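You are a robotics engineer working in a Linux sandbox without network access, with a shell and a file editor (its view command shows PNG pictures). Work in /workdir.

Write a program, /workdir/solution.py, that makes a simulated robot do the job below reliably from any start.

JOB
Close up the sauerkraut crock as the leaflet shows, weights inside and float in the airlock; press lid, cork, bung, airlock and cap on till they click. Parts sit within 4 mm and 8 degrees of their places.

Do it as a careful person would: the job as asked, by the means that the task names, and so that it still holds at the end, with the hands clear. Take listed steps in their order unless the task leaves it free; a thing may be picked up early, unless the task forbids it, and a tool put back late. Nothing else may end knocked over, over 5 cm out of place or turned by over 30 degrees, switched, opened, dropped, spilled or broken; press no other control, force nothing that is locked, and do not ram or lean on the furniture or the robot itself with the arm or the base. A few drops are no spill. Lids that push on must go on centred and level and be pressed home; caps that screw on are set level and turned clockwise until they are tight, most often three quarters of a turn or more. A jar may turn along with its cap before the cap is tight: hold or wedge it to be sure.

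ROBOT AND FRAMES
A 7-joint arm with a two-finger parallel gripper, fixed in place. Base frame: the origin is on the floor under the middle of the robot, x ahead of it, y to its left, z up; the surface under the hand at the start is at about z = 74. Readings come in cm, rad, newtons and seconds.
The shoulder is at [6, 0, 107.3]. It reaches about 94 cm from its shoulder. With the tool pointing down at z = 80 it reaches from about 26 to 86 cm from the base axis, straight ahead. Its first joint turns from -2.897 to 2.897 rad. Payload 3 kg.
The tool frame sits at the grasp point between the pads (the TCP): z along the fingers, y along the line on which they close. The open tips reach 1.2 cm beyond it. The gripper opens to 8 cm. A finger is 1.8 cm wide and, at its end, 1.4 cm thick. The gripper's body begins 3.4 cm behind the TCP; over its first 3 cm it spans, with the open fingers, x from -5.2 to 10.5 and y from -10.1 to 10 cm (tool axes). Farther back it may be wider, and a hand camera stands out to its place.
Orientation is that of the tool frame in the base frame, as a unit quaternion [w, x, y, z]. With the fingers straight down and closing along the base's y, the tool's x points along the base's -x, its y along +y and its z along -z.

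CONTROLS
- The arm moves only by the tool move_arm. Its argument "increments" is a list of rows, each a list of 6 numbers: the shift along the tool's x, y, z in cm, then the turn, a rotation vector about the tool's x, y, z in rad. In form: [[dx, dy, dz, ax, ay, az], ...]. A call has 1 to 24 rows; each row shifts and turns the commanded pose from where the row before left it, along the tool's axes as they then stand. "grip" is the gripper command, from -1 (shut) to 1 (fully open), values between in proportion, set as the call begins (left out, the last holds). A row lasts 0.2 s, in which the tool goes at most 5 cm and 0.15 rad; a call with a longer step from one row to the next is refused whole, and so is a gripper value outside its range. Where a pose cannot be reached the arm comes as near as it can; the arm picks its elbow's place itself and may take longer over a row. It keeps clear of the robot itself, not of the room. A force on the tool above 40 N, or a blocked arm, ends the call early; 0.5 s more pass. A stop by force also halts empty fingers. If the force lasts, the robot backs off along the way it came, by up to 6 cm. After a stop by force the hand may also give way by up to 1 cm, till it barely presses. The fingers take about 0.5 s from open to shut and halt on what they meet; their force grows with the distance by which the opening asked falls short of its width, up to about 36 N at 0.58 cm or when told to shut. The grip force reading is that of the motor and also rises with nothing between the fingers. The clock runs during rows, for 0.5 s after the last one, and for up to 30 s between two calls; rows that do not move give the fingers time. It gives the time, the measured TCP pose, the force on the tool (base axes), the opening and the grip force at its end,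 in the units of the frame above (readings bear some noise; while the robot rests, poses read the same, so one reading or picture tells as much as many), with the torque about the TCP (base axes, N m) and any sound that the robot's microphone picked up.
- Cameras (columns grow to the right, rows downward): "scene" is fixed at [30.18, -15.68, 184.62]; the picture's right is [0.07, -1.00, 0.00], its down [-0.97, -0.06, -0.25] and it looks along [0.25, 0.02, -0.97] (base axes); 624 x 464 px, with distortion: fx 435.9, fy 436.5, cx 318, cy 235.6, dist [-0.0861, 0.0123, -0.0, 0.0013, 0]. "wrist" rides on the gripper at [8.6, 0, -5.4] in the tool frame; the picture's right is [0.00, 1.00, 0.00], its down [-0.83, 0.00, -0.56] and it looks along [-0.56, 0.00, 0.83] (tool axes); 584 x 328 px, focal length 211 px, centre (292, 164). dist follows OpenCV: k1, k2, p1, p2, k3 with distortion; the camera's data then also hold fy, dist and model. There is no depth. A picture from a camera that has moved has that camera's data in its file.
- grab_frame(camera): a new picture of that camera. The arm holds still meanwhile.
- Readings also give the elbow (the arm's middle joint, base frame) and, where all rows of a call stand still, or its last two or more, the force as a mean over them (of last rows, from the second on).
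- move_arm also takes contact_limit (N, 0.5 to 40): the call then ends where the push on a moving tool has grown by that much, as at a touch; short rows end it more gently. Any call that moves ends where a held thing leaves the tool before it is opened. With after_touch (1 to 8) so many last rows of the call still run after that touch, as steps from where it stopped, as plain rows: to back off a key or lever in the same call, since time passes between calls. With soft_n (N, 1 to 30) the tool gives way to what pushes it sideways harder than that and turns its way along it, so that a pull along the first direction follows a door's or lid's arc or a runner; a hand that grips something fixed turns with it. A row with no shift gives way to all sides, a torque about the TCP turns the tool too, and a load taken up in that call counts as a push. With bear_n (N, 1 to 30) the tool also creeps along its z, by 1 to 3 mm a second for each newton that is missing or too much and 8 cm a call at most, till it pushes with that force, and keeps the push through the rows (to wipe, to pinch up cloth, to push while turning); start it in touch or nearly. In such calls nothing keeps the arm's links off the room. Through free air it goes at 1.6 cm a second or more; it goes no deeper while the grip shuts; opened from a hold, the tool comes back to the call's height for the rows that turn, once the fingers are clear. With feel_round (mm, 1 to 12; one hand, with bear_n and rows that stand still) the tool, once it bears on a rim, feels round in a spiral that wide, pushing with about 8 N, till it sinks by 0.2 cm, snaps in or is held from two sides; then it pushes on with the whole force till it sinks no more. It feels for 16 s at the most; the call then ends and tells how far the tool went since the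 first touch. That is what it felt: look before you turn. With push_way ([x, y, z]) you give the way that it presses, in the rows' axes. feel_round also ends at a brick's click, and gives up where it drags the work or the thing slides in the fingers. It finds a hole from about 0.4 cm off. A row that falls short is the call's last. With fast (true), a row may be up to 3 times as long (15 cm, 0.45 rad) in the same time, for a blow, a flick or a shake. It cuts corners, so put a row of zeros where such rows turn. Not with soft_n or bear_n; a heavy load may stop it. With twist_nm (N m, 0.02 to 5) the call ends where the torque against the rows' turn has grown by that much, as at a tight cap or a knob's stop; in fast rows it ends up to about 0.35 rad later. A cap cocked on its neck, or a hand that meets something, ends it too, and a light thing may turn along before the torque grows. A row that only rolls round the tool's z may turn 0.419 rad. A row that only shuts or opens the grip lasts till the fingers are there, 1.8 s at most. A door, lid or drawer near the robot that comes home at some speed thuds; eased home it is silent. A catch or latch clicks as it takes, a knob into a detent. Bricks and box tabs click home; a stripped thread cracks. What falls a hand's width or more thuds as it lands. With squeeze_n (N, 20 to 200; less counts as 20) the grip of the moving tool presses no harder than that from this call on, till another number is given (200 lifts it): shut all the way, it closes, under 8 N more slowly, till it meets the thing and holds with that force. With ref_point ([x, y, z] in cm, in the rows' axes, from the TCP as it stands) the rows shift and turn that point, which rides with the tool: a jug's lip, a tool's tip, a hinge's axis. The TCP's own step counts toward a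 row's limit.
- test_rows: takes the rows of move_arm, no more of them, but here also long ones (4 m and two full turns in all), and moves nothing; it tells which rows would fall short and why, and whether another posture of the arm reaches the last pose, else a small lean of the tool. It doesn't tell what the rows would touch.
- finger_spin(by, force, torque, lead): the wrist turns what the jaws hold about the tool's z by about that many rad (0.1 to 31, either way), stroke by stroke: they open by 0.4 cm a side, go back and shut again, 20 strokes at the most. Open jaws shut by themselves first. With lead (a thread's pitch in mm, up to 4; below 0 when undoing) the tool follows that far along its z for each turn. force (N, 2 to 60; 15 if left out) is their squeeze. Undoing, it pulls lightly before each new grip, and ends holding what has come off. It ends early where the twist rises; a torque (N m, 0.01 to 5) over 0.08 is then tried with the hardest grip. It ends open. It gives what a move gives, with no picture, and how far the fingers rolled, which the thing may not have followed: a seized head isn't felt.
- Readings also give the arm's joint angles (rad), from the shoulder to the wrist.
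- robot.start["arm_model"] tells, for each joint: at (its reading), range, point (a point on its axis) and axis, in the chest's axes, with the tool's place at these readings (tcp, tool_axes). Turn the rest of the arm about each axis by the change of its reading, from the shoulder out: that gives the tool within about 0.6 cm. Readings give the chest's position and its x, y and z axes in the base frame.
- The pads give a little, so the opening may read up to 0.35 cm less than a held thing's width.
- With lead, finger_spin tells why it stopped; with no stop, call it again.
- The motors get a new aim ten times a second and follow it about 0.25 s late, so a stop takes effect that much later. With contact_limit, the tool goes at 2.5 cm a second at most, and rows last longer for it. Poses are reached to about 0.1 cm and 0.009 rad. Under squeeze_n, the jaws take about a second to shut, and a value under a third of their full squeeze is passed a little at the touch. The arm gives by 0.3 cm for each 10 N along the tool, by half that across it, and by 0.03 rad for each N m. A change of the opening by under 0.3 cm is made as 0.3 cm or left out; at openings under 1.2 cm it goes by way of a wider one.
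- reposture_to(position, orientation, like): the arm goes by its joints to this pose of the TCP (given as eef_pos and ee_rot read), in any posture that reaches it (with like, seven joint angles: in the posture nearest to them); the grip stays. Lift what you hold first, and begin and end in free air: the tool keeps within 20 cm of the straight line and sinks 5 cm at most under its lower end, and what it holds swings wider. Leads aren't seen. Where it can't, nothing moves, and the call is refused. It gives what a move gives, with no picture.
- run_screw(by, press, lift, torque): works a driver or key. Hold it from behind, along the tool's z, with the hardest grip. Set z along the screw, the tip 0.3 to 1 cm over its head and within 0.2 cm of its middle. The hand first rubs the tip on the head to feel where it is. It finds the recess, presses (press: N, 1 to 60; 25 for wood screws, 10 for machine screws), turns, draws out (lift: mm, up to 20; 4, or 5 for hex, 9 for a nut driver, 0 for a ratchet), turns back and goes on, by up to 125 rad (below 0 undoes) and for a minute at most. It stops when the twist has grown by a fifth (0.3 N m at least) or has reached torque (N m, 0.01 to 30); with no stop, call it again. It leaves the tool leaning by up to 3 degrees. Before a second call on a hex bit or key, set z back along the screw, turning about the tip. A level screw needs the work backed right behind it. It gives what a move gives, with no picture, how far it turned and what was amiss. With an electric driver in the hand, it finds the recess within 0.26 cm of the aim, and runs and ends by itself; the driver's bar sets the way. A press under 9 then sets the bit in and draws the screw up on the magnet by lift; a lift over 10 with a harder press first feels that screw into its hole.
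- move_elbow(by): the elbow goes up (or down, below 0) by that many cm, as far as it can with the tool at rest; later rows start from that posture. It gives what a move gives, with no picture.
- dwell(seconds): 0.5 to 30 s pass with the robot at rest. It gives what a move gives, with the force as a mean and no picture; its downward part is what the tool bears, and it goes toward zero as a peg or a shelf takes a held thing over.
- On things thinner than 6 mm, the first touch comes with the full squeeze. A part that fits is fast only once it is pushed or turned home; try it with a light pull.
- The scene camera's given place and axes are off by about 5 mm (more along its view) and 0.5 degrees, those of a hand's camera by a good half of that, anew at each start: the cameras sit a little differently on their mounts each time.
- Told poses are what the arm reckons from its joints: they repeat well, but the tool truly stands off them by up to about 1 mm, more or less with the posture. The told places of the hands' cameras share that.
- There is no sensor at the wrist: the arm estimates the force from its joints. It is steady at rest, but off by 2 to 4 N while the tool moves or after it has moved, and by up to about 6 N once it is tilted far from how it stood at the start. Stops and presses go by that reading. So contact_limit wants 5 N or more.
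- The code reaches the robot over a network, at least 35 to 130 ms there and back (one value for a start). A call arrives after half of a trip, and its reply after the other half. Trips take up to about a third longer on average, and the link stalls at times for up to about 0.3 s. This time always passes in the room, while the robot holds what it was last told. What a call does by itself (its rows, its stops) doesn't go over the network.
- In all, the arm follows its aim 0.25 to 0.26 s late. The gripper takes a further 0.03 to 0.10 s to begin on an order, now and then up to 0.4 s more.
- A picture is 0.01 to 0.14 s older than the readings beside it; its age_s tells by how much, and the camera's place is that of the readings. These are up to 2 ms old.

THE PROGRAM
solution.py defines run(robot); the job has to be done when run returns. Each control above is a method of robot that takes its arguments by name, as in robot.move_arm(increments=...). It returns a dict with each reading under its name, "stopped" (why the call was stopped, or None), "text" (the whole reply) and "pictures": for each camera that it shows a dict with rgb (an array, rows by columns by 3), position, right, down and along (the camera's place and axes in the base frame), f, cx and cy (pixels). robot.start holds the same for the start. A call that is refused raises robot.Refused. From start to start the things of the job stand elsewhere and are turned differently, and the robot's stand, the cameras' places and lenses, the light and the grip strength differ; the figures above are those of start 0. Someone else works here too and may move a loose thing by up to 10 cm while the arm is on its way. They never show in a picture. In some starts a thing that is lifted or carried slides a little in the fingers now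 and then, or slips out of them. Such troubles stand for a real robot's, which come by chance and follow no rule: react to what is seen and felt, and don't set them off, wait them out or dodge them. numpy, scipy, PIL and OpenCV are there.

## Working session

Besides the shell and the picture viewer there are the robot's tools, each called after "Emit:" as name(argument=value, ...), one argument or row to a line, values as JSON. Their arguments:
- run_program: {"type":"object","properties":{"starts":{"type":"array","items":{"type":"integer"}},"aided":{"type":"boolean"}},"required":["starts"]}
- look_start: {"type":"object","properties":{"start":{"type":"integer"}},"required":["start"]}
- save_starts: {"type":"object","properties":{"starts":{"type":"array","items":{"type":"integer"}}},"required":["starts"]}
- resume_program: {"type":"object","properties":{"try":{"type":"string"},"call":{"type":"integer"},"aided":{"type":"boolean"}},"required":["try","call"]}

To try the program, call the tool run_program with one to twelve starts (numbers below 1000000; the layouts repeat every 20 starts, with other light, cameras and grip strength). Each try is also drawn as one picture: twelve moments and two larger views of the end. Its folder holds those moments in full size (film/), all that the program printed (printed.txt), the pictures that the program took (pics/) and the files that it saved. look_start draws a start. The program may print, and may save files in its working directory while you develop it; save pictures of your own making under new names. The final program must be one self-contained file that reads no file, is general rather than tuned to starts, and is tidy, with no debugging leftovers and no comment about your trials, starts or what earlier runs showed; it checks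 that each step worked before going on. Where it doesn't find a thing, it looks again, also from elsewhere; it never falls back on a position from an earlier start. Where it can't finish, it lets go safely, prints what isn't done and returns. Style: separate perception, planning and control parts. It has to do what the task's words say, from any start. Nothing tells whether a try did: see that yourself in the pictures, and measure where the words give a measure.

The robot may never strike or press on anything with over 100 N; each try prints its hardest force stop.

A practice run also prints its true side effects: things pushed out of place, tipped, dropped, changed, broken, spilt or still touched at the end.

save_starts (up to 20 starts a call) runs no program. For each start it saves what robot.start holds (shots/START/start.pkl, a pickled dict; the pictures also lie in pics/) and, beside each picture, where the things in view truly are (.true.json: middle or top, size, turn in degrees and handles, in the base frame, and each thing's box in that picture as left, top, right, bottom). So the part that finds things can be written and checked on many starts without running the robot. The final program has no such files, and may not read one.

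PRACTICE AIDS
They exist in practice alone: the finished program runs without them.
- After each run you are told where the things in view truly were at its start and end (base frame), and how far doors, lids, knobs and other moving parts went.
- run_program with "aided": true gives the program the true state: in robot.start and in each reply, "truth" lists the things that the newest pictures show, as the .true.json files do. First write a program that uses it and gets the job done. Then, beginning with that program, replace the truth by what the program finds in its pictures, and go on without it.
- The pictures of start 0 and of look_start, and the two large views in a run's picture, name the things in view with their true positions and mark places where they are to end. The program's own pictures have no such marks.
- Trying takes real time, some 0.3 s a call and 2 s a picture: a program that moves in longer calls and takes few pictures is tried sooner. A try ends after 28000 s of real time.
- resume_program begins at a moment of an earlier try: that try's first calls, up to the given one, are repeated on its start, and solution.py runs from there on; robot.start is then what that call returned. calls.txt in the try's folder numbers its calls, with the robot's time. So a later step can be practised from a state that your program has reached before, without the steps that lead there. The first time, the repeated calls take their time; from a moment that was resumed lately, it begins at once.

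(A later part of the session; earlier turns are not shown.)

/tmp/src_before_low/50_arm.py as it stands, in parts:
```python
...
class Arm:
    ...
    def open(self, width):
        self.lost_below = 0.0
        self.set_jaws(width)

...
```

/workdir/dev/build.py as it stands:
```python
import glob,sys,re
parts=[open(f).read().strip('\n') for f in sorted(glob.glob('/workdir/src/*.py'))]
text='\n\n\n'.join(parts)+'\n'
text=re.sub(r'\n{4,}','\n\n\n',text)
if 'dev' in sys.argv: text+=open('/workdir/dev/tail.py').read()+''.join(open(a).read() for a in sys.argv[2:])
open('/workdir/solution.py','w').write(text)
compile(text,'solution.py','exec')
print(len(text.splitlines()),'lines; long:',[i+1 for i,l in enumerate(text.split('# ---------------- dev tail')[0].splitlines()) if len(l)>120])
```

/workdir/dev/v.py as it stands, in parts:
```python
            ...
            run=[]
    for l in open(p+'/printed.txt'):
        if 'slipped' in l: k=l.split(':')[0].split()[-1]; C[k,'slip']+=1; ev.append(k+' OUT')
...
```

```bash
cd /workdir && python dev/hidden.py 049 248:71.2:-8.35 249:59.9:-6.8 250:58.9:30.4 251:67.5:-2.7 252:58.2:7.2 253:65.3:-2.4 254:84.5:10.5 255:58.7:37.5 256:64.8:-10.2 257:59.8:-1.3 258:64.7:-5.0 259:67.5:-12.9 && cp view/t.png view/hid049.png && cd dev && python meas.py 049
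```

```text
248 pic 232 crock err 1.2 mm weights off mm [0.2, 1.2] turn apart 0.2 deg
249 pic 169 crock err 5.0 mm weights off mm [0.8, 0.7] turn apart -0.7 deg
250 pic 192 crock err 4.4 mm weights off mm [5.5, 3.8] turn apart 1.5 deg
251 pic 174 crock err 2.3 mm weights off mm [1.1, 0.6] turn apart 0.3 deg
252 pic 180 crock err 2.8 mm weights off mm [1.0, 0.6] turn apart -0.2 deg
253 pic 179 crock err 4.0 mm weights off mm [1.4, 0.8] turn apart -0.4 deg
254 pic 180 crock err 0.7 mm weights off mm [0.4, 0.5] turn apart 0.2 deg
255 pic 190 crock err 0.8 mm weights off mm [0.7, 0.4] turn apart -0.5 deg
256 pic 167 crock err 2.0 mm weights off mm [1.4, 1.0] turn apart -1.3 deg
257 pic 177 crock err 7.3 mm weights off mm [3.4, 6.3] turn apart -0.9 deg
258 pic 169 crock err 4.2 mm weights off mm [0.4, 0.4] turn apart -0.3 deg
259 pic 168 crock err 1.4 mm weights off mm [1.1, 0.5] turn apart -2.1 deg
```

View /workdir/view/hid049.png

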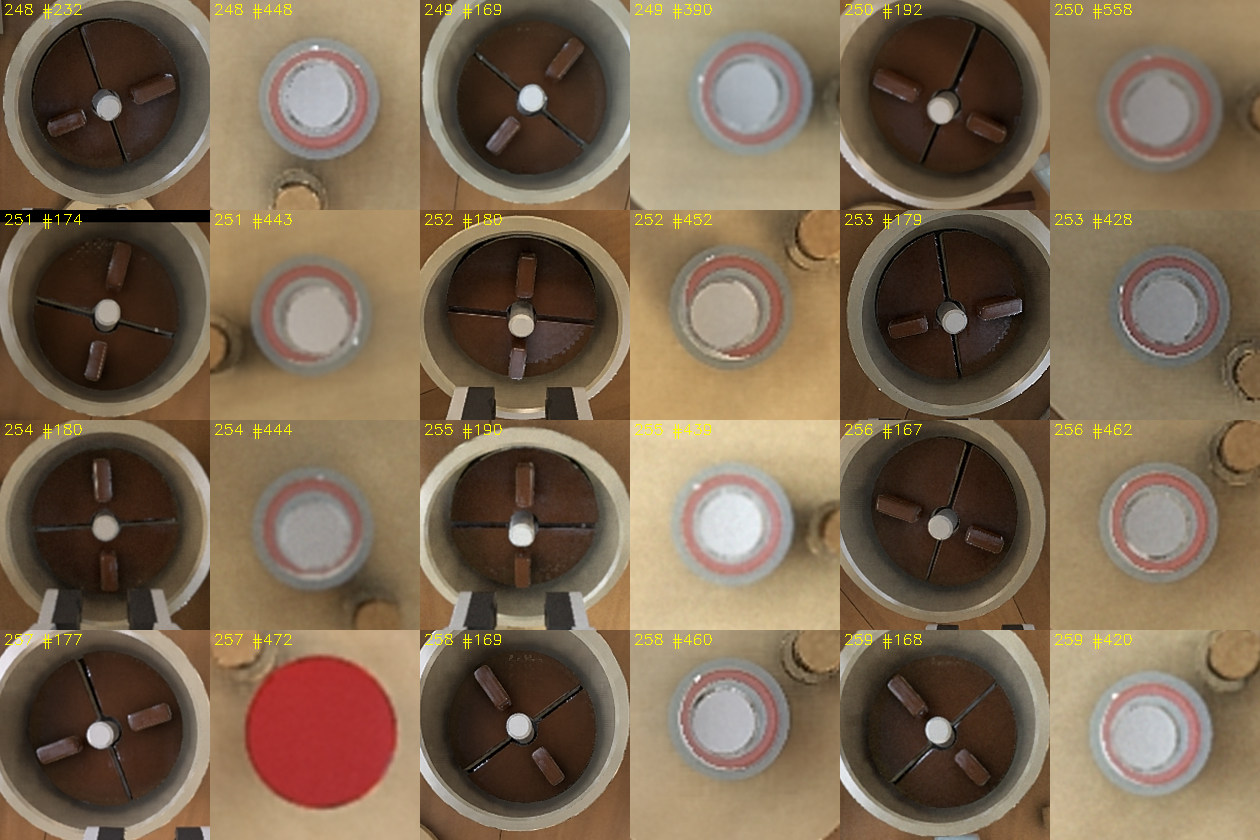

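```bash
cd /workdir && cat > /tmp/c.py <<'E'
import sys,glob,os
for run,pics in (('049_start250',(192,)),('049_start257',(177,472)),('049_start252',(452,)),('049_start251',(443,))):
    P=[int(os.path.basename(f)[:3]) for f in sorted(glob.glob(f'/workdir/runs/{run}/pics/*_wrist.png'))][1:]
    G=[int(l.split()[0]) for l in open(f'/workdir/runs/{run}/calls.txt') if 'grab' in l]
    print(run,len(P),len(G),[(p,G[P.index(p)]) for p in pics], list(zip(P,G))[-9:])
E
python /tmp/c.py; cat > solution.py <<'E'
def run(robot):
    pass
E
```

```text
049_start250 83 83 [(192, 163)] [(546, 496), (549, 499), (558, 508), (561, 511), (566, 516), (576, 525), (583, 532), (586, 535), (596, 545)]
049_start257 67 67 [(177, 149), (472, 425)] [(418, 374), (422, 377), (431, 386), (435, 390), (441, 395), (450, 404), (458, 412), (461, 415), (472, 425)]
049_start252 73 73 [(452, 407)] [(440, 395), (443, 398), (452, 407), (457, 411), (462, 416), (471, 425), (477, 431), (481, 434), (494, 447)]
049_start251 68 68 [(443, 396)] [(430, 384), (433, 387), (443, 396), (447, 400), (452, 405), (461, 414), (468, 420), (471, 423), (481, 433)]
```

Emit:
resume_program(
  try="049_start250",
  call=163,
)

```text
start 250: the program ran to its end; ended at 241 s after 0 calls; force stops 0; side effects: none; picture: runs/050_start250/film.png
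truly, at the start (base frame, cm): sauerkraut crock middle [58.9, 30.4, 80.0], turned 96.0 degrees; cabbage plate middle [71.0, 11.7, 76.1], turned -45.0 degrees; crock weight middle [83.3, 4.9, 75.6], turned -130.0 degrees; crock weight middle [82.3, 25.7, 75.6], turned -37.0 degrees; airlock float middle [49.3, 66.8, 75.5], turned 149.0 degrees; crock lid middle [66.3, 54.2, 75.8], turned 150.0 degrees; cork middle [34.8, 46.1, 74.9], turned 93.0 degrees; rubber bung middle [36.9, 56.7, 75.5], turned 23.0 degrees; airlock middle [44.6, 39.0, 75.8], turned -132.0 degrees; airlock cap middle [41.0, 63.2, 74.6], turned -47.0 degrees; airlock stand middle [49.2, 45.8, 75.3], turned -70.0 degrees
truly, at the end (base frame, cm): sauerkraut crock middle [58.9, 30.4, 80.0], turned 96.0 degrees; cabbage plate middle [59.0, 30.5, 82.5], turned -29.0 degrees; crock weight middle [62.0, 29.6, 82.5], turned -105.0 degrees; crock weight middle [55.9, 31.2, 82.5], turned 75.0 degrees; airlock float middle [49.3, 66.8, 75.5], turned 149.0 degrees; crock lid middle [66.3, 54.2, 75.8], turned 150.0 degrees; cork middle [34.8, 46.1, 74.9], turned 93.0 degrees; rubber bung middle [36.9, 56.7, 75.5], turned 23.0 degrees; airlock middle [44.6, 39.0, 75.8], turned -132.0 degrees; airlock cap middle [41.0, 63.2, 74.6], turned -47.0 degrees; airlock stand middle [49.2, 45.8, 75.3], turned -70.0 degrees; leaflet middle [98.9, 35.0, 87.3], turned -41.0 degrees
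```

Emit:
resume_program(
  try="049_start257",
  call=149,
)

```text
start 257: the program ran to its end; ended at 215 s after 0 calls; force stops 0; side effects: none; picture: runs/051_start257/film.png
truly, at the start (base frame, cm): sauerkraut crock middle [59.8, -1.3, 80.0], turned 107.0 degrees; cabbage plate middle [62.3, -40.4, 76.1], turned 136.0 degrees; crock weight middle [76.6, -38.8, 75.6], turned -90.0 degrees; crock weight middle [71.4, -22.7, 75.6], turned -89.0 degrees; airlock float middle [83.1, -0.2, 75.5], turned -128.0 degrees; crock lid middle [51.8, 36.9, 75.8], turned 23.0 degrees; cork middle [44.7, 11.4, 74.9], turned 101.0 degrees; rubber bung middle [65.6, 25.9, 75.5], turned -94.0 degrees; airlock middle [78.5, -9.9, 75.8], turned 42.0 degrees; airlock cap middle [84.9, 8.7, 74.6], turned 57.0 degrees
truly, at the end (base frame, cm): sauerkraut crock middle [59.8, -1.3, 80.0], turned 107.0 degrees; cabbage plate middle [59.8, -1.3, 82.5], turned 167.0 degrees; crock weight middle [57.0, -2.9, 82.5], turned 118.0 degrees; crock weight middle [62.4, 0.2, 82.5], turned -60.0 degrees; airlock float middle [83.1, -0.2, 75.5], turned -128.0 degrees; crock lid middle [51.8, 36.9, 75.8], turned 23.0 degrees; cork middle [44.7, 11.4, 74.9], turned 101.0 degrees; airlock middle [78.5, -9.9, 75.8], turned 42.0 degrees; airlock cap middle [84.9, 8.7, 74.6], turned 57.0 degrees; airlock stand middle [72.0, 26.0, 75.3], turned -90.0 degrees
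```

Emit:
resume_program(
  try="049_start257",
  call=386,
)

```text
start 257: the program ran to its end; ended at 550 s after 0 calls; force stops 0; side effects: none; picture: runs/052_start257/film.png
truly, at the start (base frame, cm): sauerkraut crock middle [59.8, -1.3, 80.0], turned 107.0 degrees; cabbage plate middle [62.3, -40.4, 76.1], turned 136.0 degrees; crock weight middle [76.6, -38.8, 75.6], turned -90.0 degrees; crock weight middle [71.4, -22.7, 75.6], turned -89.0 degrees; airlock float middle [83.1, -0.2, 75.5], turned -128.0 degrees; crock lid middle [51.8, 36.9, 75.8], turned 23.0 degrees; cork middle [44.7, 11.4, 74.9], turned 101.0 degrees; rubber bung middle [65.6, 25.9, 75.5], turned -94.0 degrees; airlock middle [78.5, -9.9, 75.8], turned 42.0 degrees; airlock cap middle [84.9, 8.7, 74.6], turned 57.0 degrees
truly, at the end (base frame, cm): sauerkraut crock middle [59.8, -1.3, 80.0], turned 107.0 degrees; airlock float middle [59.7, -1.4, 94.1], turned -131.0 degrees; crock lid middle [59.8, -1.3, 87.0], turned 119.0 degrees; cork middle [57.4, 3.0, 88.4], turned 136.0 degrees; airlock middle [59.8, -1.3, 92.5], turned -121.0 degrees; airlock cap middle [84.9, 8.7, 74.6], turned 57.0 degrees
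```

Emit:
resume_program(
  try="049_start252",
  call=407,
)

```text
start 252: the program ran to its end; ended at 587 s after 0 calls; force stops 0; side effects: none; picture: runs/053_start252/film.png
truly, at the start (base frame, cm): sauerkraut crock middle [58.2, 7.2, 80.0], turned 87.0 degrees; cabbage plate middle [55.8, -12.6, 76.1], turned -134.0 degrees; crock weight middle [70.0, -27.8, 75.6], turned -1.0 degrees; crock weight middle [72.3, -2.1, 75.6], turned -95.0 degrees; airlock float middle [84.2, 11.1, 75.5], turned -142.0 degrees; crock lid middle [47.5, 31.1, 75.8], turned -100.0 degrees; cork middle [53.5, 47.1, 74.9], turned 3.0 degrees; rubber bung middle [58.6, 45.6, 75.5], turned -108.0 degrees; airlock middle [64.6, 20.3, 75.8], turned 77.0 degrees; airlock cap middle [91.1, 23.2, 74.6], turned 39.0 degrees; airlock stand middle [72.0, 41.0, 75.3], turned -90.0 degrees
truly, at the end (base frame, cm): sauerkraut crock middle [58.2, 7.2, 80.0], turned 87.0 degrees; airlock float middle [58.4, 7.4, 94.1], turned -157.0 degrees; crock lid middle [58.2, 7.2, 87.0], turned -120.0 degrees; cork middle [55.7, 2.9, 88.4], turned -75.0 degrees; rubber bung middle [58.2, 7.2, 88.8], turned -138.0 degrees; airlock middle [58.2, 7.2, 92.5], turned 165.0 degrees; airlock cap middle [55.3, -22.0, 74.6], turned -126.0 degrees; airlock stand middle [72.0, 41.0, 75.3], turned -90.0 degrees
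```

```bash
cd /workdir && python dev/build.py && cmp solution.py runs/049_start259/solution.py && echo "restored: identical to the tested program"
```

```text
2139 lines; long: []
restored: identical to the tested program
```

```bash
cd /workdir && cmp solution.py runs/049_start259/solution.py && cmp solution.py runs/043_start236/solution.py && python -m py_compile solution.py && echo "solution.py = tested program" && grep -cE "truth|pickle|np\.(load|save)|imread|imwrite" solution.py; grep -H "" runs/043_*/printed.txt runs/049_*/printed.txt | grep -v "crock is closed" | sed 's/runs\///; s/\/printed.txt//'; cat runs/043_*/printed.txt runs/049_*/printed.txt | grep -c "crock is closed"
```

```text
solution.py = tested program
0
043_start236:The float: it has moved.
043_start237:The lid: it has moved.
043_start239:The airlock: it has moved.
043_start241:The cork: it doesn't go in.
043_start243:The lid: it slipped out of the fingers.
043_start244:The lid: it slipped out of the fingers.
043_start247:The plate: it has moved.
043_start247:The cork: it slipped out of the fingers.
049_start248:The first weight: it has moved.
049_start250:The second weight: it slipped out of the fingers.
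049_start250:The cork: it doesn't go in.
049_start250:The airlock: it slipped out of the fingers.
049_start252:The airlock: it has moved.
049_start255:The plate: it slipped out of the fingers.
049_start255:The airlock: it slipped out of the fingers.
049_start256:The airlock: it has moved.
049_start258:The cork: it doesn't go in.
24
```

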